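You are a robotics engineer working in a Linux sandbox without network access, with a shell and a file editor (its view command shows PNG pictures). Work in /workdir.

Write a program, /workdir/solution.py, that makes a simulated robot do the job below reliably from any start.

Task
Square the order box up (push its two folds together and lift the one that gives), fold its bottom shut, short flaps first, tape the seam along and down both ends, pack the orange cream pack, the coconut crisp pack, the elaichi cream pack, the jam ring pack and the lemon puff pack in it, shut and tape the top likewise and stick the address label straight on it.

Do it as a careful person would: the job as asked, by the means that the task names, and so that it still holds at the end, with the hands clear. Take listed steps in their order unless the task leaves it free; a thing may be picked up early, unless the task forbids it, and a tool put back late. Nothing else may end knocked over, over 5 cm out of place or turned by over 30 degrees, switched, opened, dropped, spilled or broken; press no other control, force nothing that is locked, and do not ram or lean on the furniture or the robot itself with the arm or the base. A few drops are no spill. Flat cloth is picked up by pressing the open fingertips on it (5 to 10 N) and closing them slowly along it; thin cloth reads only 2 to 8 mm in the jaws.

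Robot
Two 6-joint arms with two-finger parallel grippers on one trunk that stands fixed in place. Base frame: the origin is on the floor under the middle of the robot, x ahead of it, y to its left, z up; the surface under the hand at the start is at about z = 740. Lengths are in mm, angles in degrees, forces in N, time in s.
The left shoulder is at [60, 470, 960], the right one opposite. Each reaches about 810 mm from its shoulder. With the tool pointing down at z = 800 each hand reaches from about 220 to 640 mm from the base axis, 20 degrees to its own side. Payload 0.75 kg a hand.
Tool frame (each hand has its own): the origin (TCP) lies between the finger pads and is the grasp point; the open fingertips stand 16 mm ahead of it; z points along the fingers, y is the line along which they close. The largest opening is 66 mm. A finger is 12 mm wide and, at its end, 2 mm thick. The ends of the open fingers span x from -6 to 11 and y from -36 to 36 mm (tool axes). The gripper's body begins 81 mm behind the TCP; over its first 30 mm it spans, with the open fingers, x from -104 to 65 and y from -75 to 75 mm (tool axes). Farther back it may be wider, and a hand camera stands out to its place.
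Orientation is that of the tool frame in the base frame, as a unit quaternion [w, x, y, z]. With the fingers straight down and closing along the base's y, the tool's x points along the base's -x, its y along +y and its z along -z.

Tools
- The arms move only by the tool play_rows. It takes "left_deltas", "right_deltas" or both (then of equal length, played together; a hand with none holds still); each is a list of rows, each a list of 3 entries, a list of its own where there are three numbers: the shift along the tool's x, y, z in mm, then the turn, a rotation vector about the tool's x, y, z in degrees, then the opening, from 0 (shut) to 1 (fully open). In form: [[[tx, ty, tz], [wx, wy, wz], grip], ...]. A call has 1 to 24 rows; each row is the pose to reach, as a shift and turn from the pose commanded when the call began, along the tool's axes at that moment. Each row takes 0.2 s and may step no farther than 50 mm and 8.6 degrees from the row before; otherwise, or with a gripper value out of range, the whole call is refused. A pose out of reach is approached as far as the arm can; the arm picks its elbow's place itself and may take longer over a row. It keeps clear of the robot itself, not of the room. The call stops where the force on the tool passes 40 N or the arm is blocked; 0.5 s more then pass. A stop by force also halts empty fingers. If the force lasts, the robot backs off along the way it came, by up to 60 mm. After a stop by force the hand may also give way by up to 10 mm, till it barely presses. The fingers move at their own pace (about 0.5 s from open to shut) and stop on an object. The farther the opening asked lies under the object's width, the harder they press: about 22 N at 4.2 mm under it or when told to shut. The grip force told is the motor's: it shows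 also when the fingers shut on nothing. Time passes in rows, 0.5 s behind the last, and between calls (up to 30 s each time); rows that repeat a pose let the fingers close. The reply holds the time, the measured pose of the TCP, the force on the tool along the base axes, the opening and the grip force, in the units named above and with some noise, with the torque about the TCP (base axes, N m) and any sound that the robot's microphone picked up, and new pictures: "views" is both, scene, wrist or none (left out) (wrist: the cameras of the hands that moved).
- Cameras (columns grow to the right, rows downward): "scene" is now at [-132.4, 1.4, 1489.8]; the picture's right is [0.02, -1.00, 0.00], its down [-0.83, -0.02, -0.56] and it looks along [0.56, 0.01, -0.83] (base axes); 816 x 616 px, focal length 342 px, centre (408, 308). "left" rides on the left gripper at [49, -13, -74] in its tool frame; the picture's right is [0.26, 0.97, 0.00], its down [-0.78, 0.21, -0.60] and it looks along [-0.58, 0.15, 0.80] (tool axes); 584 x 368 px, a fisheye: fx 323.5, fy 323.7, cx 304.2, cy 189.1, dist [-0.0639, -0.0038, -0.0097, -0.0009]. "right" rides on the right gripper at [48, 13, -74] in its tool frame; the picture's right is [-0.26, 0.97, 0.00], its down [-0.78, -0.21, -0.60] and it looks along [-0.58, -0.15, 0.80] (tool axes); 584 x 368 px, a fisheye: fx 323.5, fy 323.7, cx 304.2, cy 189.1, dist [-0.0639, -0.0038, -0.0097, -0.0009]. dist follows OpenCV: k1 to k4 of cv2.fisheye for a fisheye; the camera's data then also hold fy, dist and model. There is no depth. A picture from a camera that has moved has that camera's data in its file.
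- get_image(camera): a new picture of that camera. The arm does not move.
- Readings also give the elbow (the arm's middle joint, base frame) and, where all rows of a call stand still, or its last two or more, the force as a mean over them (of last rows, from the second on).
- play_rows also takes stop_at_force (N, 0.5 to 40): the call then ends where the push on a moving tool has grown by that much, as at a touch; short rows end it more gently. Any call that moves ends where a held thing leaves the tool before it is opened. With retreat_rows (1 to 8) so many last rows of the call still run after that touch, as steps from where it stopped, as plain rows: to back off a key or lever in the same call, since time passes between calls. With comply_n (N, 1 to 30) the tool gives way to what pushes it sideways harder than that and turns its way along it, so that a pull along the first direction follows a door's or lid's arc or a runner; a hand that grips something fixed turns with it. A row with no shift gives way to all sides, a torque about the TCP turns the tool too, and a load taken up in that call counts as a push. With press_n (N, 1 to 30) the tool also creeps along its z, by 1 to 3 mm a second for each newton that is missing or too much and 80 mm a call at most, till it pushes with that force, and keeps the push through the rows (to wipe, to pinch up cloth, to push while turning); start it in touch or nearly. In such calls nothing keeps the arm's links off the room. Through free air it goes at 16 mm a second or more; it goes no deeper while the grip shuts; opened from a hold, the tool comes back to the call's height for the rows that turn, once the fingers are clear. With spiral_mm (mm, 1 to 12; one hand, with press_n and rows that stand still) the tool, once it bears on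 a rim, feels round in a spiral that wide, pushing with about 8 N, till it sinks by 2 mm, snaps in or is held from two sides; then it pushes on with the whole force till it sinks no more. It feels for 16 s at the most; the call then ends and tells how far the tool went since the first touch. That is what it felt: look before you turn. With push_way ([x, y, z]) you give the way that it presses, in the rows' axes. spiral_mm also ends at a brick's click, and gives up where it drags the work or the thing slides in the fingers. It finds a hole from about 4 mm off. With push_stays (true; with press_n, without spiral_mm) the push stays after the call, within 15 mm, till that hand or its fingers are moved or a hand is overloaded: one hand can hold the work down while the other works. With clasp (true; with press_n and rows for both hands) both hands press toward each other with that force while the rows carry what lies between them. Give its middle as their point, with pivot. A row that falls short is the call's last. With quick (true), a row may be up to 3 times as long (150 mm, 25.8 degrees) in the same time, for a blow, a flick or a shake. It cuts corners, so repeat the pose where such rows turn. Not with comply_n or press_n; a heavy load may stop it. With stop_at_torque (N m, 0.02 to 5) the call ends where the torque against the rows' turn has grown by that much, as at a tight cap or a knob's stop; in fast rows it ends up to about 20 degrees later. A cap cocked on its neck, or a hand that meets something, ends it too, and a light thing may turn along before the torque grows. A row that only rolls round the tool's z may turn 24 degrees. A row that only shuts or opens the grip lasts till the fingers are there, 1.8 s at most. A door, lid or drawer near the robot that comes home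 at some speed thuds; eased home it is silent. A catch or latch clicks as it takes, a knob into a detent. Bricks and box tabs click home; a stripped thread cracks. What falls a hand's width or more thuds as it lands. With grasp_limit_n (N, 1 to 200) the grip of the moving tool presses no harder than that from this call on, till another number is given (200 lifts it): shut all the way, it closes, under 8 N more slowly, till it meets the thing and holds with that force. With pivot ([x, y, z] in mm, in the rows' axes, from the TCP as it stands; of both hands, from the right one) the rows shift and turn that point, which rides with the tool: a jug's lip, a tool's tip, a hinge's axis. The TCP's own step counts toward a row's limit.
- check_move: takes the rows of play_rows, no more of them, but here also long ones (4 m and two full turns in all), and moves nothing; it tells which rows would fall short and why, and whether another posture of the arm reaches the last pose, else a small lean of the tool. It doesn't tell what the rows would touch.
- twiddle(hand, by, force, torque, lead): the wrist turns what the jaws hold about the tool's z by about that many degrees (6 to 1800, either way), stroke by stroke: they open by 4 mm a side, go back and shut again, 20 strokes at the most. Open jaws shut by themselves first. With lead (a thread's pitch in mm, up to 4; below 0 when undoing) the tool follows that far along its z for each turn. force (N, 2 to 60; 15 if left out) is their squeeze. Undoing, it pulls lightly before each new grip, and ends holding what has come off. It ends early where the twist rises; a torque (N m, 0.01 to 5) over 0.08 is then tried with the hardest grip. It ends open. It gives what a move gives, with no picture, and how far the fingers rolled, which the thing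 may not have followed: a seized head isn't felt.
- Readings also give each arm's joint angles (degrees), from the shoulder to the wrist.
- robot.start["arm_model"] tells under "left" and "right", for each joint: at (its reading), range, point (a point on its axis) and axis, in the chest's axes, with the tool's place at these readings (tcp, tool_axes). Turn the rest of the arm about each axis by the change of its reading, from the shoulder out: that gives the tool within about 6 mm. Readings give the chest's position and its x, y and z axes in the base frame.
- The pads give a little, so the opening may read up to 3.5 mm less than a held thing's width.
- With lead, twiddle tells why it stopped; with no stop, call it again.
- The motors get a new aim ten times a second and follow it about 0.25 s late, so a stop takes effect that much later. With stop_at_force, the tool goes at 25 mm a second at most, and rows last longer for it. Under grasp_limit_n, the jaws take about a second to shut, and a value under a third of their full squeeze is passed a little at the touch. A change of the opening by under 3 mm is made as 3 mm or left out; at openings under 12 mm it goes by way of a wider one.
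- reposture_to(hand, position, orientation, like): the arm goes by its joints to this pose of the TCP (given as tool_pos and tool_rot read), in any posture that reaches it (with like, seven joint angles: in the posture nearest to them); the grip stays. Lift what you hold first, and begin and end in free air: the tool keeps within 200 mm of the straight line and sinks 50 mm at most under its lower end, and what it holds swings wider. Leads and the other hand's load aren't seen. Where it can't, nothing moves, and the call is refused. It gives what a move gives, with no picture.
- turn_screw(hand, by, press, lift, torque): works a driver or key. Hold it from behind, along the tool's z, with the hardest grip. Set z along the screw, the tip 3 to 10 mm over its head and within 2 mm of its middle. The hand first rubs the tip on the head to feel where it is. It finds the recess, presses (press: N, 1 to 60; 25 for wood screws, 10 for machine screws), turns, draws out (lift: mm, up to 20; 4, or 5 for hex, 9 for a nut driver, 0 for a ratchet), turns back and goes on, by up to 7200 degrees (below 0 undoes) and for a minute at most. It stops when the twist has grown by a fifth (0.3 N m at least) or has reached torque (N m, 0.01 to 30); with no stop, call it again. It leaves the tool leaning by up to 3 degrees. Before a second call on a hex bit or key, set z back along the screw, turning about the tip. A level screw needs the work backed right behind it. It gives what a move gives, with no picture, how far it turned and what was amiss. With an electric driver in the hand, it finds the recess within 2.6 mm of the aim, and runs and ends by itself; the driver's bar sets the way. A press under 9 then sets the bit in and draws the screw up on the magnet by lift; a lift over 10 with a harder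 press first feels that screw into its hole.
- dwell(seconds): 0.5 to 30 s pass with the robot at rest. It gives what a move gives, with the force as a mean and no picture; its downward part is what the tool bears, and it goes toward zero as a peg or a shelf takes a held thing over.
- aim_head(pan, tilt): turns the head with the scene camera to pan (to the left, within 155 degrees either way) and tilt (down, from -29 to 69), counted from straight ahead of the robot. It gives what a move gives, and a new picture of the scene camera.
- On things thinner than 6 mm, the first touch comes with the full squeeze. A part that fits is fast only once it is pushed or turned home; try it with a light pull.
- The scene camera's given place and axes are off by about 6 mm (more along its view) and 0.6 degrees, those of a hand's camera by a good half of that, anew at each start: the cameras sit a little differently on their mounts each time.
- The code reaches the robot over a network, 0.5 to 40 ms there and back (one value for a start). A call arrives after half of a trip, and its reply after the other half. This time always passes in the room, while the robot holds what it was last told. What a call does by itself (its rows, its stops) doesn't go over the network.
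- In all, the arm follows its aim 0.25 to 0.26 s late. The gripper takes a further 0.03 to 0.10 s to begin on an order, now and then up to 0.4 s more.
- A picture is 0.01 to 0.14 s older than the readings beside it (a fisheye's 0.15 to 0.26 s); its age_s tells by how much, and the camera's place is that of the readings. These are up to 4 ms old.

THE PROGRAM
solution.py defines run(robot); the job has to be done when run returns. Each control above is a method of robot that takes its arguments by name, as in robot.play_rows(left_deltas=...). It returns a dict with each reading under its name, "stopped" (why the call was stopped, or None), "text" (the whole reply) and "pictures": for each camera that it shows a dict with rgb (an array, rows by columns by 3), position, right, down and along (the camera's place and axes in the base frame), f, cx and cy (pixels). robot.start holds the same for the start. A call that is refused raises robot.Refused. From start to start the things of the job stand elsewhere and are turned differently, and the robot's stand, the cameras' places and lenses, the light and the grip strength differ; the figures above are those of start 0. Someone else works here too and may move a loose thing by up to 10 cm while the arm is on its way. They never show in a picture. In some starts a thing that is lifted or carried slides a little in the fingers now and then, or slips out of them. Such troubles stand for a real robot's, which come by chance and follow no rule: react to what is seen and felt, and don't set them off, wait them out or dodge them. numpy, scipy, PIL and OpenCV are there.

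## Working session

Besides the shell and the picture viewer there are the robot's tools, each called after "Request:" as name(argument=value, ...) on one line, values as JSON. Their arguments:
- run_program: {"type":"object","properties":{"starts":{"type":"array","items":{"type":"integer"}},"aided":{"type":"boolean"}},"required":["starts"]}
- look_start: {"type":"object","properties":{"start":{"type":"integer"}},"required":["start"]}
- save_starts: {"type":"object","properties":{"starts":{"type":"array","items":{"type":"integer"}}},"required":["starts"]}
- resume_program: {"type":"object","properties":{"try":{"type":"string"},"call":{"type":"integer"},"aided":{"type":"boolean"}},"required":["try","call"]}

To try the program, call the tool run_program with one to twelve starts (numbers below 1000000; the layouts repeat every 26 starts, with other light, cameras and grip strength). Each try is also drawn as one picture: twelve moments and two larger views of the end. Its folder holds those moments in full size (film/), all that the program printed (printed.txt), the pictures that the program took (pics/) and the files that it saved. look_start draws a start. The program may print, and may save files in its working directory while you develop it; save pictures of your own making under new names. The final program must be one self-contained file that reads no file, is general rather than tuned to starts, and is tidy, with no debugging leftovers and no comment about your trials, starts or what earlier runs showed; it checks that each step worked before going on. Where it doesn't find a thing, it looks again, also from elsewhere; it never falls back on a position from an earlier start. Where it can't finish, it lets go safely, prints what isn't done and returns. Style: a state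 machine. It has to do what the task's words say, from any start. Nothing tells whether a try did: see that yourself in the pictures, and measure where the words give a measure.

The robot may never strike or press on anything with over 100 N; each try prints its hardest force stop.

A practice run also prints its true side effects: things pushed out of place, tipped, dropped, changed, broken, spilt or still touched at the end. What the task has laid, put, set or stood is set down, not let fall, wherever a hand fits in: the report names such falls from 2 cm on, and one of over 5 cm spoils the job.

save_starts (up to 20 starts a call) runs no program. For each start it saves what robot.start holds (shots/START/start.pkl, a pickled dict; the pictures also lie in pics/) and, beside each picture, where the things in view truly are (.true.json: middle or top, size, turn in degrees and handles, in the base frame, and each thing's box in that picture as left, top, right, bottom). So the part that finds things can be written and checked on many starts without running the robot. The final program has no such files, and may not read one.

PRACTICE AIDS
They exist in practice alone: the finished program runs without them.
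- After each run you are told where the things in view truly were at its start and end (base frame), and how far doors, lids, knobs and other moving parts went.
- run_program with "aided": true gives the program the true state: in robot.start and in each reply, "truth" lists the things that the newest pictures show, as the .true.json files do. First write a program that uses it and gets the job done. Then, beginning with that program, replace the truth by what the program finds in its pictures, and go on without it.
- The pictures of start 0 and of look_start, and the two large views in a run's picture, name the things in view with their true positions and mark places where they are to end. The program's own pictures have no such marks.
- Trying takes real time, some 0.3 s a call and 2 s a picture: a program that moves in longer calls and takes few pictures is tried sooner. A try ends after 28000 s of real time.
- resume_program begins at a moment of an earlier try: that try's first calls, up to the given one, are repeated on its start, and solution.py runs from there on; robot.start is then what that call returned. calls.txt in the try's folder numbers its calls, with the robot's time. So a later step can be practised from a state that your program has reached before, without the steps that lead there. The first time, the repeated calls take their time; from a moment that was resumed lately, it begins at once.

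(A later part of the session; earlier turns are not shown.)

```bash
        body.go(left, *[on_short_flap(box, 1, *key) for key in SHORT_RETURN], step=15)
        self.expect(replace(box, top=(0, 88, 0, 90)))
        for arm, side in ((left, -1), (right, 1)):
            if arm is right:
                body.lift_off(right, Z * 25, Z * 110 - along * 50)

            def long(angle, force, gap=0):
                return on_long_flap(box, side, angle, force, gap, start=0)

            way = sweep(long, LONG_FOLD)
            body.grip(arm, way[0][2], wait=1)
            reach(body, arm, [raised(long(0, 0, 17), Z * 40), long(0, 0, 17), *way])
            body.go(arm, long(0, 0, 17))
            body.go(arm, long(0, 0), *way[:10], step=10)
        body.both(*sweep(lambda *values: [on_long_flap(box, side, *values, start=0) for side in (-1, 1)], LONG_FOLD[2:]),
                  step=10)

    def hold_seam(self):
        """Puts the left hand astride the seam, unless it is there."""
        pose = on_long_flap(self.box, -1, 90, 15)
        if self.left.holds == 'flaps' and self.left.grip > 0.5:
            return
        if self.left.holds == 'flaps':
            self.body.lift_off(self.left, Z * 25)
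            self.body.go(self.left, raised(pose, Z * 25))
        else:
            self.approach({self.left: [raised(pose, Z * 60), pose]})
        self.body.go(self.left, raised(pose, FREE), pose, step=10)
        self.left.hold('flaps')

    def tape_seam(self):
        body, right = self.body, self.right
        self.see_box()
        self.hold_seam()
        self.take_gun()
        box, force = self.see_box(), 8 + self.attempt
        travel(body, right, right.solve(*self.roller(-165, 60, -15)[:2], vec(0, 0, 90, 0, 180, 0)))
        self.see_gun_in_hand()
        for more in (0, 2, 4):
            self.roll_tape((-168, 34, -15), (-168, -48, -15), (-146, -48, -15, 3))
            rips = self.roll_tape(*[(-124, height, -15, force + more) for height in (-48, -25, 6)])
            self.roll_tape((-150, 6, -15), (-150, 34, -10))
            if rips:
                break
        self.roll_tape((-111, 34, -10), (-111, 14, -10))
        rips = self.roll_tape(*[(spot, 12, -10, 0, force) for spot in (-111, -80, -45)], (-45, 12, -10), (-45, 36, -10))
        if not rips:
            raise Trouble('the tape has not caught')
        body.lift_off(self.left, Z * 20)
        body.go(self.left, beside_seam(box, gap=25))
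        body.go(self.left, beside_seam(box), beside_seam(box, 18), step=10)
        body.glide(right, postures(right.shoulder, *self.roller(-45, 40, 24)[:2])[1], 5)
        self.roll_tape((-50, 12, 24), *[(spot, 12, slope, 0, force) for spot, slope in ((-50, 24), (30, 26), (90, 38), (128, 48))],
                       (132, 16, 52), (165, 16, 62), (160, -8, 70), (146, -8, 70, -force), (146, -45, 70, -force),
                       (175, -50, 60), (200, -35, 52), (208, 0, 48), (208, 60, 45))
        travel(body, right, REST['right'])
        view = body.look()
        self.expect(EdgeMap(view).settle(box))
        along, across = self.box.level_axes
        if taped(view, self.box.lid + np.outer(range(-120, 125, 5), along), across).mean() < 0.92:
            raise Trouble('the seam is not taped all along')
        self.check_leg(view, 1)
        return self.check_tape

    def check_leg(self, view, side):
        along, across = self.box.level_axes
        if taped(view, self.box.lid + side * 134 * along - np.outer(range(10, 32, 3), Z), across).mean() < 0.7:
            raise Trouble('the tape does not go down the end of the box')

    def check_tape(self):
        if self.left.holds == 'flaps':
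            self.left.hold(None)
            self.body.lift_off(self.left, Z * 50)
        if self.right.holds == 'gun':
            self.put_gun(GUN_PARK)
        self.rest()
        box = self.see_box()
        along = box.level_axes[0]
        view = peek(self.body, self.right, box.lid - 134 * along - 20 * Z, along - Z * 0.9, 220)
        self.rest()
        try:
            self.check_leg(view, -1)
        except Trouble as trouble:
            print(trouble)
            return self.tape_seam
        self.done(f'tape its {box.end}')
        return self.stand_upright if box.end == 'bottom' else self.take_label

    def stand_upright(self):
        if self.see_box(replace(self.box, roll=UPRIGHT)).roll != UPRIGHT:
            self.place_box(ROLL_SITE, 25, 6)
            self.roll_box(UPRIGHT, PACK_SITE)
            self.rest()
            if self.see_box(replace(self.box, roll=BOTTOM_UP)).roll != UPRIGHT:
                raise Trouble('the box has not turned')
        return self.pack

    def pack(self):
        body, arm = self.body, self.left
        name = next(iter(self.packs))
        down, spot, level = PACK_SLOTS[list(PACKS).index(name)]
        if arm.holds != 'pack' or arm.opening < 40:
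            arm.hold(None)
            self.see_box()
            self.place_box(PACK_SITE, 25, 6)
            self.rest(self.right)
            self.take_pack(name)
        box = self.see_box()
        along, across = box.level_axes

        def inside(where, height, grip=None):
            return on_pack(vec(box.x, box.y, TABLE + height) + along * where - across * 10, across, grip)

        height = level + 33
        way = [inside(down, 255), inside(down, height + 50), inside(down, height + 4), inside(spot, height + 4), inside(spot, height)]
        self.approach({arm: way})
        body.go(arm, way[1])
        body.go(arm, *way[2:], step=10)
        if arm.opening < 40:
            raise Trouble(f'the {name} has slipped out')
        arm.hold(None)
        body.grip(arm, 0.8)
        body.go(arm, inside(spot, height + 50), step=15)
        body.go(arm, inside(spot / 2, 255))
        del self.packs[name]
        self.done(f'pack the {name}')
        return self.pack if self.packs else self.present_box

    def take_pack(self, name):
        body, arm = self.body, self.left
        pack = self.see_pack(name)
        way = pack.axes[:, 0] * np.sign(pack.axes[:, 0] @ vec(-0.5, 1, 0))
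        body.grip(arm, 0.87, wait=1)
        reach(body, arm, [on_pack(pack.p + Z * 120 + way * 60, way), on_pack(pack.p, way), on_pack(pack.p + Z * 230, way)])
        seen = find_pack(body.look(arm), name, pack.p - 100, pack.p + 100)
        if seen is None or np.linalg.norm(seen.p - pack.p) > 25:
            raise Trouble(f'the {name} has been moved')
        way = seen.axes[:, 0] * np.sign(seen.axes[:, 0] @ way)
        grasp = seen.p + Z * 13 + way * ((pack.p - seen.p) @ way)
        body.go(arm, on_pack(grasp + Z * 45, way))
        body.go(arm, on_pack(grasp, way), step=12)
        body.grip(arm, 0.6)
        if not 42 < arm.opening < 52:
            body.grip(arm, 0.87)
            raise Trouble(f'the {name} is not in the jaws')
        del body.blocks[name]
        p, R = arm.goal
        arm.hold('pack', 1.2, PACK_GRASP, PACK_GRASP, (seen.p - p + PACK_SHAPE @ seen.axes.T) @ R, -R[2])
        body.go(arm, on_pack(grasp + Z * 30, way), step=10)
        body.go(arm, on_pack(grasp + Z * 215, way))

    def take_label(self):
        body, arm = self.body, self.right
        self.see_box()
        self.place_box(LABEL_SITE, 25, 8)
        self.rest()
        label = self.seek('the label', find_label)
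        way = label.axes[:, 0]
        edge = label.p - way * 44
        route = [on_label(edge + Z * up - way * back, way, 22, 0.35) for back, up in ((40, 25), (25, 0), (0, 0), (50, 56), (70, 160))]
        body.grip(arm, 0.35, wait=1)
        reach(body, arm, route)
        body.go(arm, route[1], step=10)
        body.go(arm, route[2], step=6)
        body.grip(arm, 0, wait=4)
        arm.hold('label', corners=lattice((-38, 38), (0, -35), (20, 115)))
        body.go(arm, route[3][:2], step=5)
        body.go(arm, route[4][:2])
        return self.stick_label

    def stick_label(self):
        body, left, right = self.body, self.left, self.right
        box = self.see_box()
        along, across = box.level_axes
        middle = box.lid + across * LABEL_OFF_SEAM

        def edge(spot, height, grip=None):
            return on_label(middle + along * spot + Z * height, along, 30, grip)

        def finger(spot, aside, force=0.0, gap=0.0):
            return touch(middle + along * spot + across * aside + Z * gap, frame(lean(along, 28), across), HEEL, 0.3, -Z * force)

        arc = [edge(57 - np.sqrt(102 ** 2 - height ** 2), height) for height in (65, 55, 45, 30, 15, 6)]
        self.approach({right: [edge(-28, 110), *arc, edge(-85, 60)], left: [finger(60, 0, gap=110), finger(35, 0), finger(-52, 0)]})
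        body.go(right, edge(-28, 80), step=10)
        body.go(right, *arc, step=5, wait=1)
        body.go(left, finger(45, 0, gap=20))
        body.go(left, finger(45, 0), finger(45, 0, 6), finger(0, 0, 6), step=8)
        body.go(right, edge(-45, 8, 0.2), wait=3)
        right.hold(None)
        body.go(right, edge(-75, 8), step=4)
        body.go(right, edge(-100, 60))
        self.rest(right)
        for aside in (0, 22, -22):
            body.go(left, finger(0, aside, gap=8), finger(0, aside), *[finger(spot, aside, 6) for spot in (0, -52, 52)],
                    finger(52, aside), finger(52, aside, gap=8), step=10)
        body.lift_off(left, Z * 60)
        self.rest()
        self.done('stick the label on')
        return self.return_gun

    def return_gun(self):
        self.take_gun()
        self.put_gun(self.gun_home)
        self.rest()
        self.see_gun()
        if np.linalg.norm(self.gun.p - self.gun_home.p) > 25 or abs(wrap(self.gun.yaw - self.gun_home.yaw)) > 12:
            raise Trouble('the tape gun is not back in its place')
        self.done('put the tape gun back')
        return None


# Angle, force, and distance from the crease and from the flap, along the way of a folding hand.
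SHORT_FOLD = [(0, 0, 66, 15), (0, 0, 66, 0), (45, 3.5, 62, 0), (90, 4, 58, 0)]
OVERBEND = [(115, 4.5, 58, 0), (142, 5, 58, 0)]
SHORT_RETURN = [(115, 2), (90, 0), (70, 0), (45, 0, 80), (15, 0, 115)]
LONG_FOLD = [(0, 0), (20, 4.5), (48, 5.5), (70, 6), (85, 7), (90, 7)]


def run(robot):
    Job(robot).run()
E
sed -i 's/from functools import cached_property/from functools import cached_property, partial/' src/a_geom.py; ./build.sh; python -c "import lib"
```

```text
(no output)
```

```bash
cd /workdir && ls && wc -l src/*.py && cat src/a_geom.py
```

```text
__pycache__
build.sh
cams.py
dev.py
dry.py
last
last.sh
lib.py
pics
recal.py
runs
sfm.py
shots
show.sh
solution.py
src
start0
steps.py
tap.py
tmp
tools_m.py
  162 src/a_geom.py
  231 src/b_arms.py
  138 src/c_calib.py
  137 src/d_paths.py
  185 src/e_box.py
  179 src/f_things.py
  146 src/g_poses.py
  658 src/h_job.py
 1836 total
from collections import Counter
from contextlib import suppress
from dataclasses import dataclass, replace
from functools import cached_property, partial

import cv2
import numpy as np
from scipy.ndimage import map_coordinates
from scipy.spatial.distance import cdist
from scipy.spatial.transform import Rotation

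X, Y, Z = np.eye(3)
TABLE = 740.0


class Trouble(Exception):
    """A step did not give the result that it should have."""


# ---------------------------------------------------------------- geometry

def vec(*values):
    return np.array(values, float)


def unit(v):
    return np.asarray(v, float) / np.linalg.norm(v)


def sind(a):
    return np.sin(np.radians(a))


def cosd(a):
    return np.cos(np.radians(a))


def wrap(a, period=360.0):
    return (a + period / 2) % period - period / 2


def heading(v):
    return np.degrees(np.arctan2(v[1], v[0]))


def turn(v):
    """Rotation matrix of a rotation vector in degrees."""
    return cv2.Rodrigues(np.radians(np.asarray(v, float)))[0]


def turn_of(R):
    return np.degrees(Rotation.from_matrix(R).as_rotvec())


def frame(z, y):
    """Tool axes from the way the fingers point and the line they close along."""
    z = unit(z)
    y = unit(y - z * (y @ z))
    return np.column_stack([np.cross(y, z), y, z])


def from_quat(q):
    return Rotation.from_quat([q[1], q[2], q[3], q[0]]).as_matrix()


def to_quat(R):
    x, y, z, w = Rotation.from_matrix(R).as_quat().tolist()
    return [w, x, y, z]


# -------------------------------------------------------------- kinematics
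# Joints: waist, shoulder, elbow, forearm roll, wrist pitch, wrist roll.

UPPER_ARM, FOREARM, HAND, ELBOW_CRANK = 305.9, 300.0, 200.0, 11.25
JOINT_LOW = vec(-175, -104, 2, -175, -105, -175)
JOINT_HIGH = vec(175, 70, 178, 175, 126, 175)


def chain(shoulder, q):
    """Tool position and axes, and a point and the axis of each joint."""
    waist = turn(Z * q[0])
    elbow = shoulder + waist @ vec(sind(q[1] + ELBOW_CRANK), 0, cosd(q[1] + ELBOW_CRANK)) * UPPER_ARM
    fore = waist @ turn(Y * (q[1] + q[2] - 90))
    wrist = elbow + FOREARM * fore[:, 0]
    rolled = fore @ turn(X * q[3])
    hand = rolled @ turn(Y * q[4]) @ turn(X * q[5])
    R = np.column_stack([-hand[:, 2], hand[:, 1], hand[:, 0]])
    points = np.array([shoulder, shoulder, elbow, wrist, wrist, wrist])
    axes = np.array([Z, waist[:, 1], waist[:, 1], fore[:, 0], rolled[:, 1], hand[:, 0]])
    return wrist + HAND * R[:, 2], R, points, axes


def jacobian(shoulder, q, at):
    """Shift of a point (mm) and turn (degrees) for a degree of each joint."""
    _, _, points, axes = chain(shoulder, q)
    return np.vstack([np.radians(np.cross(axes, at - points)).T, axes.T])


def postures(shoulder, p, R):
    """Both wrist postures that give a tool pose; none if it is out of reach."""
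    w = p - HAND * R[:, 2] - shoulder
    d = np.linalg.norm(w)
    if not 60 < d < UPPER_ARM + FOREARM - 0.5:
        return []
    lift = np.degrees(np.arccos((UPPER_ARM ** 2 + d * d - FOREARM ** 2) / (2 * UPPER_ARM * d)))
    bend = np.degrees(np.arccos((d * d - UPPER_ARM ** 2 - FOREARM ** 2) / (2 * UPPER_ARM * FOREARM)))
    arm = [heading(w), np.degrees(np.arctan2(np.hypot(w[0], w[1]), w[2])) - lift - ELBOW_CRANK, bend + ELBOW_CRANK]
    fore = turn(Z * arm[0]) @ turn(Y * (arm[1] + arm[2] - 90))
    M = fore.T @ np.column_stack([R[:, 2], R[:, 1], -R[:, 0]])
    a, b, c = np.degrees([np.arctan2(M[1, 0], -M[2, 0]), np.arccos(np.clip(M[0, 0], -1, 1)),
                          np.arctan2(M[0, 1], M[0, 2])])
    return [vec(*arm, a, b, c), vec(*arm, wrap(a + 180), -b, wrap(c + 180))]


def joint_room(q):
    """Degrees left to the nearest joint limit."""
    return min((q - JOINT_LOW).min(), (JOINT_HIGH - q).min())


# ----------------------------------------------------------------- cameras

class View:
    """A picture with the pose and the lens of the camera that took it."""

    def __init__(self, picture):
        self.rgb = picture['rgb']
        self.p = np.array(picture['position'], float)
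        u, _, vt = np.linalg.svd(np.column_stack([picture['right'], picture['down'], picture['along']]))
        self.R = u @ vt
        self.focal = vec(picture['f'], picture.get('fy', picture['f']))
        self.centre = vec(picture['cx'], picture['cy'])
        self.dist = picture.get('dist')

    def _stretch(self, angle):
        a2, k = angle * angle, self.dist
        return 1 + a2 * (k[0] + a2 * (k[1] + a2 * (k[2] + a2 * k[3])))

    def pixel(self, points):
        q = (np.asarray(points, float) - self.p) @ self.R
        if self.dist is None:
            return q[..., :2] / np.maximum(q[..., 2:], 1.0) * self.focal + self.centre
        r = np.hypot(q[..., 0], q[..., 1]) + 1e-9
        angle = np.arctan2(r, q[..., 2])
        scale = angle * self._stretch(np.minimum(angle, 1.15)) / r
        return q[..., :2] * scale[..., None] * self.focal + self.centre

    def ray(self, pixels):
        m = (np.asarray(pixels, float) - self.centre) / self.focal
        if self.dist is None:
            q = np.concatenate([m, np.ones_like(m[..., :1])], -1)
        else:
            r = np.linalg.norm(m, axis=-1, keepdims=True) + 1e-9
            angle = r
            for _ in range(10):
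                angle = r / self._stretch(np.minimum(angle, 1.15))
            q = np.concatenate([m / r * np.sin(angle), np.cos(angle)], -1)
        q = q @ self.R.T
        return q / np.linalg.norm(q, axis=-1, keepdims=True)

    def on_level(self, pixels, z):
        d = self.ray(pixels)
        return self.p + d * (z - self.p[2]) / d[..., 2:]
```

```bash
cd /workdir && cat src/b_arms.py src/c_calib.py src/d_paths.py
```

```text
# -------------------------------------------------------------------- arms

TIP = 16.0                                              # fingertips ahead of the TCP
SAG = vec(0, 0.15, -0.10, 0, 0, 0)                      # motors rest this far off their aim ...
SAG_PER_NM = vec(0, 0.145, 0.155, 0.45, 0.30, 0.5)      # ... and this much more under load
GIVE_PER_NM = vec(0.8, 0.21, 0.25, 0.9, 0.45, 4.5)       # what they give to a push on the tool
DRAG = vec(0.08, 0.20, 0.14, 0.17, 0.25, 0.30)          # friction makes them trail by this ...
DRAG_PER_NM = vec(0, 0.085, 0.105, 0.40, 0.05, 0.3)     # ... and by this much more under load


class Arm:
    """One arm. Poses are true ones: joint offsets, sag and friction are allowed for here."""

    def __init__(self, name, reading):
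        self.name = name
        self.side = 1 if name == 'left' else -1
        self.signs = vec(-1, 1, 1, -1, 1, -1) if name == 'left' else np.ones(6)
        self.shoulder = np.array(reading['chest position']) + reading['arm_model'][name]['point'][1]
        self.offset = np.zeros(6)
        self.mount = (np.zeros(3), np.eye(3))
        self.way = np.zeros(6)
        self.push = np.zeros(3)
        self.hold(None)
        self.read(reading)
        self.grip = min(1.0, self.opening / 66)
        self.aim = (self.read_p, self.read_R)
        self.goal_q = self.q

    def hold(self, thing, weight=0.0, middle=TIP * Z, contact=TIP * Z, corners=(), underside=Z):
        """Notes what the hand holds, with its points and the side that is to stay down, in tool axes."""
        self.holds, self.load, self.contact, self.underside = thing, (weight, middle), contact, underside
        self.carried = np.reshape(corners, (-1, 3))

    def read(self, reading):
        self.motors = np.array(reading[self.name + '_joint angles'])[[0, 1, 3, 4, 5, 6]] * self.signs
        self.read_p = np.array(reading[self.name + '_tool_pos'])
        self.read_R = from_quat(reading[self.name + '_tool_rot'])
        self.force = np.array(reading[self.name + '_wrist_force'])
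        self.opening = reading[self.name + '_opening']

    @property
    def q(self):
        return self.motors + self.offset

    @property
    def pose(self):
        """Where the tool is."""
        p, R = chain(self.shoulder, self.q)[:2]
        p0, R0 = chain(self.shoulder, self.motors)[:2]
        return self.read_p + p - p0, R @ R0.T @ self.read_R

    @property
    def goal(self):
        """Where the tool was last sent."""
        return chain(self.shoulder, self.goal_q)[:2]

    @property
    def lag(self):
        """How far the tool is held off its goal."""
        return self.pose[0] - self.goal[0]

    def solve(self, p, R, near=None):
        """The joint angles for a pose that lie nearest to the given ones."""
        near = self.goal_q if near is None else near
        found = postures(self.shoulder, p, R)
        if not found:
            raise Trouble(f'the {self.name} arm cannot reach {np.round(p)}')
        return min(found, key=lambda q: np.abs(q - near).sum())

    def torque(self, q):
        """What the weight of the arm and its load puts on each joint (N m)."""
        p, R, points, axes = chain(self.shoulder, q)
        shoulder, elbow, wrist = points[1:4]
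        weights = [((shoulder + elbow) / 2, 7.8, 2), (elbow + 0.35 * (wrist - elbow), 3.1, 3),
                   (elbow + 0.8 * (wrist - elbow), 3.9, 4), (wrist + 40 * R[:, 2], 1.2, 5),
                   (wrist + 100 * R[:, 2] - 10 * R[:, 0], 6.4, 6), (p + R @ self.load[1], self.load[0], 6)]
        torque = np.zeros(6)
        for at, newtons, joints in weights:
            torque[:joints] += newtons / 1000 * (np.cross(at - points, -Z) * axes).sum(1)[:joints]
        return torque

    def give(self, q):
        """How the joints yield (degrees) to a newton along each axis at the point of contact."""
        p, R, points, axes = chain(self.shoulder, q)
        return GIVE_PER_NM[:, None] * np.cross(axes, p + R @ self.contact - points) / 1000

    @property
    def felt(self):
        """The force with which the tool pushes, from how far the joints are held off their aim."""
        give, off = self.give(self.q), self.q - self.goal_q
        trust = 1 / vec(0.1, 0.2, 0.2, 0.3, 0.25, 0.5)
        return self.push - np.linalg.lstsq(give * trust[:, None], off * trust, rcond=None)[0]

    def command(self, q, way, push):
        """The pose to command so that the joints, moving this way, rest at q and push with this force."""
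        torque = self.torque(q)
        lead = (DRAG + DRAG_PER_NM * np.abs(torque)) * way - SAG - SAG_PER_NM * torque + self.give(q) @ push
        return chain(self.shoulder, q - self.offset + lead)[:2]

    def plan(self, path):
        """Rows (joints, way, commanded pose, grip, push) along a path of (position, axes, grip, push)."""
        q, way, rows = self.goal_q, self.way, []
        for p, R, grip, push in path:
            new = self.solve(p, R, q)
            if joint_room(new - self.offset) < 1 or np.abs(new - q).max() > 22:
                raise Trouble(f'the {self.name} arm has no posture for {np.round(p)}')
            q, way = new, np.clip(way + (new - q) / 0.15, -1, 1)
            rows.append((q, way, self.command(q, way, push), grip, push))
        return rows


class Body:
    """The robot: both arms and the cameras."""

    def __init__(self, robot):
        self.robot = robot
        self.left, self.right = self.arms = Arm('left', robot.start), Arm('right', robot.start)
        self.head_shift, self.head_turn = np.zeros(3), np.eye(3)
        self.gains = {}
        self.blocks = {}
        self.heard = ''

    def call(self, name, **arguments):
        try:
            reply = getattr(self.robot, name)(**arguments)
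        except self.robot.Refused as refusal:
            raise Trouble(f'{name} was refused: {refusal}') from None
        if 'left_tool_pos' in reply:
            for arm in self.arms:
                arm.read(reply)
        self.heard += str(reply.get('heard', ''))
        return reply

    def look(self, arm=None):
        """A picture from an arm's camera or, with none, from the head's."""
        name = arm.name if arm else 'scene'
        self.call('dwell', seconds=0.5)
        view = View(self.call('get_image', camera=name)['pictures'][name])
        view.arm, view.gains = arm, self.gains.get(name)
        if arm is None:
            view.p, view.R = view.p + self.head_shift, self.head_turn @ view.R
        else:
            p, view.tool = arm.pose
            to_true = view.tool @ arm.read_R.T
            view.p = p + to_true @ (view.p - arm.read_p) + view.tool @ arm.mount[0]
            view.R = view.tool @ arm.mount[1] @ arm.read_R.T @ view.R
            view.q = arm.q
        return view

    def swing(self, arm, q, splits=3):
        """Takes an arm through free air to these joint angles, in halves if the whole way is refused."""
        way = np.clip(arm.way + (q - arm.q) / 0.15, -1, 1)
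        p, R = arm.command(q, way, np.zeros(3))
        like = np.insert((q - arm.offset) * arm.signs, 2, 0.0)
        try:
            reply = self.call('reposture_to', hand=arm.name, position=p.tolist(), orientation=to_quat(R),
                              like=like.tolist())
        except Trouble:
            if not splits:
                raise
            self.swing(arm, (arm.goal_q + q) / 2, splits - 1)
            return self.swing(arm, q, splits - 1)
        arm.goal_q, arm.way, arm.aim, arm.push = q, way, (p, R), np.zeros(3)
        if reply['stopped']:
            arm.goal_q, arm.aim = arm.q, (arm.read_p, arm.read_R)
            raise Trouble(f'the {arm.name} arm was stopped on its way')

    def glide(self, arm, q, legs):
        """Takes the point of contact along a straight line by the joints, which also gets past a straight wrist."""
        start = arm.goal_q
        ends = [p + R @ arm.contact for p, R, *_ in (chain(arm.shoulder, start), chain(arm.shoulder, q))]
        for k in np.linspace(0, 1, legs + 1)[1:]:
            now = start + (q - start) * k
            for _ in range(10):
                p, R = chain(arm.shoulder, now)[:2]
                at = p + R @ arm.contact
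                now[:3] += np.linalg.solve(jacobian(arm.shoulder, now, at)[:3, :3], ends[0] + (ends[1] - ends[0]) * k - at)
            self.swing(arm, now)

    def move(self, routes, step=24.0, spin=6.0, wait=0):
        """Moves arms in step along their lists of (position, axes, grip, push); None keeps a value."""
        paths = {arm: [(*arm.goal, arm.grip, arm.push)] for arm in routes}
        for i in range(max(map(len, routes.values()))):
            legs, count = {}, 1
            for arm, route in routes.items():
                old = paths[arm][-1]
                new = tuple(route[min(i, len(route) - 1)]) + (None,) * 3
                p, R, grip, push = (was if now is None else now for was, now in zip(old, new))
                shift, twist, more = p - old[0], turn_of(old[1].T @ R), push - old[3]
                legs[arm] = (old, shift, twist, grip, more)
                count = max(count, np.linalg.norm(shift) / step + np.linalg.norm(more) / 3,
                            np.linalg.norm(twist) / spin + np.linalg.norm(more) / 10)
            count = int(np.ceil(count - 1e-6))
            for arm, (old, shift, twist, grip, more) in legs.items():
                paths[arm] += [(old[0] + shift * k / count, old[1] @ turn(twist * k / count), grip,
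                                old[3] + more * k / count) for k in range(1, count + 1)]
        plans = {arm: arm.plan(path[1:] + path[-1:] * wait) for arm, path in paths.items()}
        for first in range(0, len(next(iter(plans.values()))), 24):
            self._play({arm: rows[first:first + 24] for arm, rows in plans.items()})

    def _play(self, plans):
        deltas = {arm.name + '_deltas': [[(arm.aim[1].T @ (p - arm.aim[0])).tolist(),
                                          turn_of(arm.aim[1].T @ R).tolist(), float(grip)]
                                         for _, _, (p, R), grip, _ in rows] for arm, rows in plans.items()}
        reply = self.call('play_rows', **deltas)
        if reply['stopped'] or any('out of reach' in key for key in reply):
            for arm, rows in plans.items():
                _, arm.way, _, arm.grip, _ = min(rows, key=lambda row: np.abs(row[0] - arm.q).sum())
                arm.goal_q, arm.aim, arm.push = arm.q, (arm.read_p, arm.read_R), np.zeros(3)
            for arm in plans:
                with suppress(Trouble):
                    self.swing(arm, arm.q, splits=0)
            raise Trouble(reply['stopped'] or 'a hand fell short of its path')
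        for arm, rows in plans.items():
            arm.goal_q, arm.way, arm.aim, arm.grip, arm.push = rows[-1]

    def go(self, arm, *route, **options):
        self.move({arm: route}, **options)

    def both(self, *pairs, **options):
        self.move(dict(zip(self.arms, zip(*pairs))), **options)

    def grip(self, arm, grip, wait=3):
        self.go(arm, (None, None, grip), wait=wait)

    def lift_off(self, arm, *shifts):
        """Ends a push and takes the hand through these shifts from where it is."""
        p, R = arm.goal
        self.go(arm, (p, R, None, np.zeros(3)), *[(p + shift, R) for shift in shifts], step=15)


# ------------------------------------------------------------- calibration

LABEL_LEVEL = TABLE + 75
REST = {'left': vec(14, -29, 110, 0, 99, 14), 'right': vec(-14, -29, 110, 0, 99, -14)}
SURVEY = {'left': [(-30, -22, 123, -6, 63, -62), (-57, -10, 104, 20, 69, -150), (-43, 35, 35, 11, 64, -135),
                   (-44, 38, 70, 17, 112, -45), (-18, 4, 132, 140, 27, -24), (-66, 19, 115, 68, 68, 120),
                   (-37, 18, 70, 14, 60, 89), (2, 8, 120, -72, 57, 30)],
          'right': [(21, -24, 126, 35, 44, 23), (18, 10, 117, 79, 33, -17), (36, 52, 60, 92, 38, -20),
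                    (50, 58, 25, -16, 77, 20), (74, 60, 37, -72, 102, -25), (72, 21, 92, -28, 36, -3),
                    (18, 7, 87, -6, 42, -150), (7, 29, 72, 51, 89, 19)]}


def finger_mask(views):
    """True where the pictures of one hand show the room and not its own fingers."""
    bright = np.percentile([view.rgb.max(2) for view in views], 70, axis=0)
    return cv2.erode((bright > 0.5 * np.median(bright[:120, 200:400])).astype(np.uint8), np.ones((9, 9))) > 0


def match_features(views, masks):
    """Each view's key points, and the pairs of them that look alike in two views."""
    sift = cv2.SIFT_create(1500, contrastThreshold=0.012)
    pixels, looks, pairs = [], [], {}
    for view, mask in zip(views, masks):
        keys, look = sift.detectAndCompute(cv2.cvtColor(view.rgb, cv2.COLOR_RGB2GRAY), mask)
        if look is None or len(keys) < 10:
            raise Trouble('a camera shows nothing')
        pixels.append(np.array([key.pt for key in keys]) - 0.25)
        looks.append(np.sqrt(look / look.sum(1, keepdims=True)))
    for i in range(len(views)):
        for j in range(i):
            likeness = looks[i] @ looks[j].T
            rows, best = np.arange(len(likeness)), likeness.argmax(1)
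            first = likeness[rows, best]
            mutual = likeness.max(0)[best] == first
            likeness[rows, best] = 0
            good = mutual & (1 - first < 0.6 * (1 - likeness.max(1)))
            pairs[i, j] = np.column_stack([rows[good], best[good]])
    return pixels, pairs


def triangulate(origins, rays):
    across = np.eye(3) - rays[:, :, None] * rays[:, None, :]
    return np.linalg.solve(across.sum(0) + 1e-9 * np.eye(3), np.einsum('nij,nj->i', across, origins))


def landmarks(views, pixels, pairs, gate):
    """Points seen in several views whose rays meet within the gate (degrees), and their sightings."""
    rays = [view.ray(p) for view, p in zip(views, pixels)]
    groups = {}
    for (i, j), found in pairs.items():
        normal = np.cross(views[j].p - views[i].p, rays[i][found[:, 0]])
        miss = np.abs((normal * rays[j][found[:, 1]]).sum(1)) / np.linalg.norm(normal, axis=1)
        for a, b in found[miss < sind(gate)].tolist():
            one, other = groups.get((i, a), {i: a}), groups.get((j, b), {j: b})
            if not one.keys() & other.keys():
                joined = {**one, **other}
                groups.update({key: joined for key in joined.items()})
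    points, sightings = [], []
    for group in {id(group): group for group in groups.values()}.values():
        origins = np.array([views[i].p for i in group])
        ways = np.array([rays[i][k] for i, k in group.items()])
        if len(group) < (3 if gate > 1 else 2) or np.ptp(ways, axis=0).max() < 0.12:
            continue
        point = triangulate(origins, ways)
        cosine = ((point - origins) * ways).sum(1) / np.linalg.norm(point - origins, axis=1)
        if cosine.min() > cosd(gate) and TABLE - 30 < point[2] < TABLE + 350 and 150 < point[0] < 1100:
            sightings += [(i, len(points), *pixels[i][k]) for i, k in group.items()]
            points.append(point)
    return np.array(points), np.array(sightings)


def adjust(views, shifts, prior, points, sightings, on_label):
    """Bundle adjustment; moves the views and returns their summed shifts and each sighting's miss."""
    seen_by, which = sightings[:, :2].astype(int).T
    count = len(views)
    for _ in range(8):
        miss, by_point = np.zeros((len(which), 2)), np.zeros((len(which), 2, 3))
        for i, view in enumerate(views):
            own = seen_by == i
            at = view.pixel(points[which[own]])
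            miss[own] = at - sightings[own, 2:]
            by_point[own] = np.stack([view.pixel(points[which[own]] + 0.01 * e) - at for e in np.eye(3)], 2) * 100
        lever = points[which] - np.array([view.p for view in views])[seen_by]
        by_view = np.concatenate([-by_point, np.radians(np.cross(by_point, lever[:, None]))], 2)
        size = np.linalg.norm(miss, axis=1)
        weight = 2 / (1 + (size / max(0.5, 1.5 * np.median(size))) ** 2)
        view_rows = np.zeros((len(which), 2, count, 6))
        view_rows[np.arange(len(which)), :, seen_by] = by_view
        view_rows = view_rows.reshape(len(which), 2, -1)
        full = np.concatenate([by_point, view_rows, miss[..., None]], 2) * np.sqrt(weight)[:, None, None]
        blocks = np.zeros((len(points), 3, full.shape[2]))
        np.add.at(blocks, which, np.einsum('nai,naj->nij', full[..., :3], full))
        blocks[on_label, 2, 2] += 0.3
        blocks[on_label, 2, -1] += 0.3 * np.clip(points[on_label, 2] - LABEL_LEVEL, -5, 5)
        solved = np.linalg.solve(blocks[..., :3] + 1e-4 * np.eye(3), blocks[..., 3:])
        flat = full[..., 3:].reshape(2 * len(which), -1)
        normal = flat.T @ flat - blocks[..., 3:].reshape(-1, 6 * count + 1).T @ solved.reshape(-1, 6 * count + 1)
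        change = -np.linalg.solve(normal[:-1, :-1] + prior, normal[:-1, -1] + prior @ shifts)
        points = points - solved @ np.append(change, 1)
        shifts = shifts + change
        for view, step in zip(views, change.reshape(-1, 6)):
            view.p, view.R = view.p + step[:3], turn(step[3:]) @ view.R
    return shifts, size


def calibrate(body, views, label):
    """Finds the joint offsets and how the cameras sit from overlapping pictures of the table."""
    for arm in body.arms:
        arm.clear = finger_mask([view for view in views if view.arm is arm])
    spread = np.concatenate([vec(1, 1, 1, 2.5, 1.5, 1.5, 2.5, 2.5, 2.5, 0.35, 0.35, 0.35)] * 2
                            + [vec(6, 6, 8, 0.6, 0.6, 0.6)]) ** 2
    model, loose = np.zeros((6 * len(views), 30)), np.eye(6 * len(views)) * 1e-3
    for i, view in enumerate(views):
        rows = slice(6 * i, 6 * i + 6)
        if view.arm is None:
            model[rows, 24:] = np.eye(6)
        else:
            first = 12 * body.arms.index(view.arm)
            joints = jacobian(view.arm.shoulder, view.q, view.p)
            model[rows, first:first + 12] = np.hstack([joints, np.kron(np.eye(2), view.tool)])
            loose[rows, rows] += joints * vec(0.03, 0.03, 0.03, 0.05, 0.05, 0.05) ** 2 @ joints.T
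    prior = np.linalg.inv(model * spread @ model.T + loose)
    pixels, pairs = match_features(views, [view.arm and view.arm.clear.astype(np.uint8) for view in views])
    shifts = np.zeros(6 * len(views))
    for gate in (5.0, 1.5, 0.5, 0.4):
        points, sightings = landmarks(views, pixels, pairs, gate)
        if len(points) < 40:
            raise Trouble('too few landmarks to calibrate on')
        on_label = (np.abs(points - label) < (45, 30, 8)).all(1) & (gate < 1)
        shifts, miss = adjust(views, shifts, prior, points, sightings, on_label)
    found = spread * (model.T @ prior @ shifts)
    for arm, own in zip(body.arms, found[:24].reshape(2, 12)):
        arm.offset, arm.goal_q = arm.offset + own[:6], arm.goal_q + own[:6]
        arm.mount = (arm.mount[0] + own[6:9], turn(own[9:]) @ arm.mount[1])
    body.head_shift, body.head_turn = body.head_shift + found[24:27], turn(found[27:]) @ body.head_turn
    return np.bincount(sightings[miss < 1.5, 0].astype(int), minlength=len(views))


# ------------------------------------------------------- ways through free air

class Block:
    """A box-shaped piece of the room that the arms keep out of."""

    def __init__(self, centre, size, axes=np.eye(3)):
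        self.centre, self.half, self.axes = np.asarray(centre, float), np.asarray(size, float) / 2, axes

    def distance(self, points):
        over = np.abs((points - self.centre) @ self.axes) - self.half
        return np.linalg.norm(np.maximum(over, 0), axis=-1) + np.minimum(over.max(-1), 0)


FURNITURE = [Block((600, 0, TABLE - 200), (2000, 2000, 400)), Block((-330, 0, 433), (1000, 1400, 800)),
             Block((-170, 0, 1200), (200, 200, 800))]


def lattice(xs, ys, zs):
    return np.stack(np.meshgrid(xs, ys, zs), -1).reshape(-1, 3).astype(float)


PALM = np.vstack([lattice((-22, 22), np.linspace(-76, 76, 7), (-97, -71)), lattice((40, 62), (-24, 24), (-90, -70)),
                  lattice((-42, 20), (-35, 0, 35), (-120, -150, -175, -200)),
                  *(lattice([x], (-23, 23), [z]) for x, z in ((-100, -92), (-117, -117), (-80, -135), (-70, -100)))])
FINGER = vec((-4, 1, 17), (8, 1, 17), (-11, 10, 0), (11, 10, 0), (-19, 20, -25), (16, 20, -25), (-27, 25, -48),
             (27, 25, -48), (-19, 5, -25), (16, 5, -25))


def outline(arm, q):
    """Balls (centres and radii) that cover an arm and what it carries."""
    p, R, joints, _ = chain(arm.shoulder, q)
    finger = FINGER + Y * arm.grip * 33
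    hand = p + np.vstack([PALM, finger, finger * (1, -1, 1), arm.carried]) @ R.T
    links = np.vstack([np.linspace(joints[1], joints[2], 7), np.linspace(joints[2], joints[3], 9)])
    return np.vstack([hand, links]), np.repeat((0.0, 40.0), (len(hand), len(links)))


def clearance(body, arm, q):
    """How far an arm at these joint angles stays from the room and from the other arm."""
    points, radii = outline(arm, q)
    other = body.left if arm is body.right else body.right
    others, other_radii = outline(other, other.goal_q)
    room = min((block.distance(points) - radii).min() for block in FURNITURE + list(body.blocks.values()))
    return min(room, (cdist(points, others) - radii[:, None] - other_radii).min() - 10)


def leg_is_free(body, arm, one, other, margins):
    """Whether a straight way of the joints keeps its distance and spares what is carried."""
    count = int(np.abs((other - one) * (3, 3, 2, 1, 1, 0.6)).sum() / 7) + 2
    for k in sorted(np.linspace(0, 1, count), key=lambda k: abs(k - 0.5)):
        q = one + (other - one) * k
        margin = min(30, margins[0] + k * count * 5, margins[1] + (1 - k) * count * 5)
        if clearance(body, arm, q) < margin or (chain(arm.shoulder, q)[1] @ arm.underside)[2] > 0.55:
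            return False
    return True


def find_way(body, arm, goal):
    """Joint angles to pass through on a free way to the goal: two trees grow towards each other."""
    random = np.random.default_rng(0)
    trees = [[([q], min(30, clearance(body, arm, q) - 3))] for q in (arm.goal_q, goal)]

    def joins(one, other):
        return leg_is_free(body, arm, one[0][-1], other[0][-1], (one[1], other[1]))

    def nearest(tree, q):
        return sorted(tree, key=lambda node: np.abs(node[0][-1] - q).sum() + 60 * len(node[0]))

    if joins(trees[0][0], trees[1][0]):
        return [goal]
    for attempt in range(600):
        own, other = trees[attempt % 2], trees[1 - attempt % 2]
        mix = random.uniform(0, 1, 2)
        q = own[0][0][0] + (other[0][0][0] - own[0][0][0]) * mix[0]
        q[:3] += (REST[arm.name][:3] - q[:3]) * mix[1]
        q = q + random.normal(0, 1, 6) * (10, 10, 10, 20, 20, 20) * min(2, attempt / 30)
        if joint_room(q) < 8 or abs(q[4]) < 12 or clearance(body, arm, q) < 35:
            continue
        parent = next((node for node in nearest(own, q)[:2] if joins(node, ([q], 30))), None)
        if parent:
            own.append((parent[0] + [q], 30))
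            for node in nearest(other, q)[:3]:
                if joins(own[-1], node):
                    way = own[-1][0] + node[0][::-1]
                    return (way[::-1] if attempt % 2 else way)[1:]
    raise Trouble(f'the {arm.name} arm finds no free way')


def travel(body, arm, goal):
    """Takes an arm to these joint angles without touching anything."""
    for end in find_way(body, arm, goal):
        start = arm.goal_q
        count = int(np.abs((end - start) / (40, 30, 30, 50, 40, 70)).max()) + 1
        for q in np.linspace(start, end, count + 1)[1:]:
            body.swing(arm, q)


def posture_for(arm, route, margin=4):
    """Joint angles for the first pose of a route from which the arm can follow all of it with most room."""
    rated = []
    for first in postures(arm.shoulder, *route[0][:2]):
        q, room = first, joint_room(first)
        for (p0, R0, *_), (p1, R1, *_) in zip(route, route[1:]):
            twist = turn_of(R0.T @ R1)
            count = int(max(np.linalg.norm(p1 - p0) / 30, np.linalg.norm(twist) / 6)) + 1
            for k in np.linspace(0, 1, count + 1)[1:]:
                found = postures(arm.shoulder, p0 + (p1 - p0) * k, R0 @ turn(twist * k))
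                new = min(found, key=lambda near: np.abs(near - q).sum(), default=q + 90)
                room = min(room, joint_room(new), abs(new[4]) - 4, 2 * (22 - np.abs(new - q).max()))
                q = new
        if room > margin:
            rated.append((min(room, 20) - np.abs(first - arm.goal_q).sum() / 100, first))
    if not rated:
        raise Trouble(f'the {arm.name} arm has no posture for {np.round(route[0][0])}')
    return max(rated, key=lambda item: item[0])[1]


def reach(body, arm, route):
    """Takes an arm to the first pose of a route, in a posture that can follow the rest of it."""
    travel(body, arm, posture_for(arm, route))


def peek(body, arm, target, way, distance):
    """A picture of a place from this distance, looking this way with a hand's camera."""
    along, down = unit(vec(-0.58, 0.15 * arm.side, 0.8)), unit(vec(-0.78, 0.21 * arm.side, -0.6))
    options = []
    for up in (Z, -Z, X, -X, Y, -Y):
        if abs(up @ unit(way)) < 0.9:
            R = frame(way, up) @ frame(along, down).T
            p = target - unit(way) * distance - R @ vec(48.5, -13 * arm.side, -74)
            options += [q for q in postures(arm.shoulder, p, R) if joint_room(q) > 6 and clearance(body, arm, q) > 25]
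    if not options:
        raise Trouble(f'the {arm.name} arm cannot look at {np.round(target)}')
    travel(body, arm, min(options, key=lambda q: np.abs(q - arm.q).sum()))
    return body.look(arm)
```

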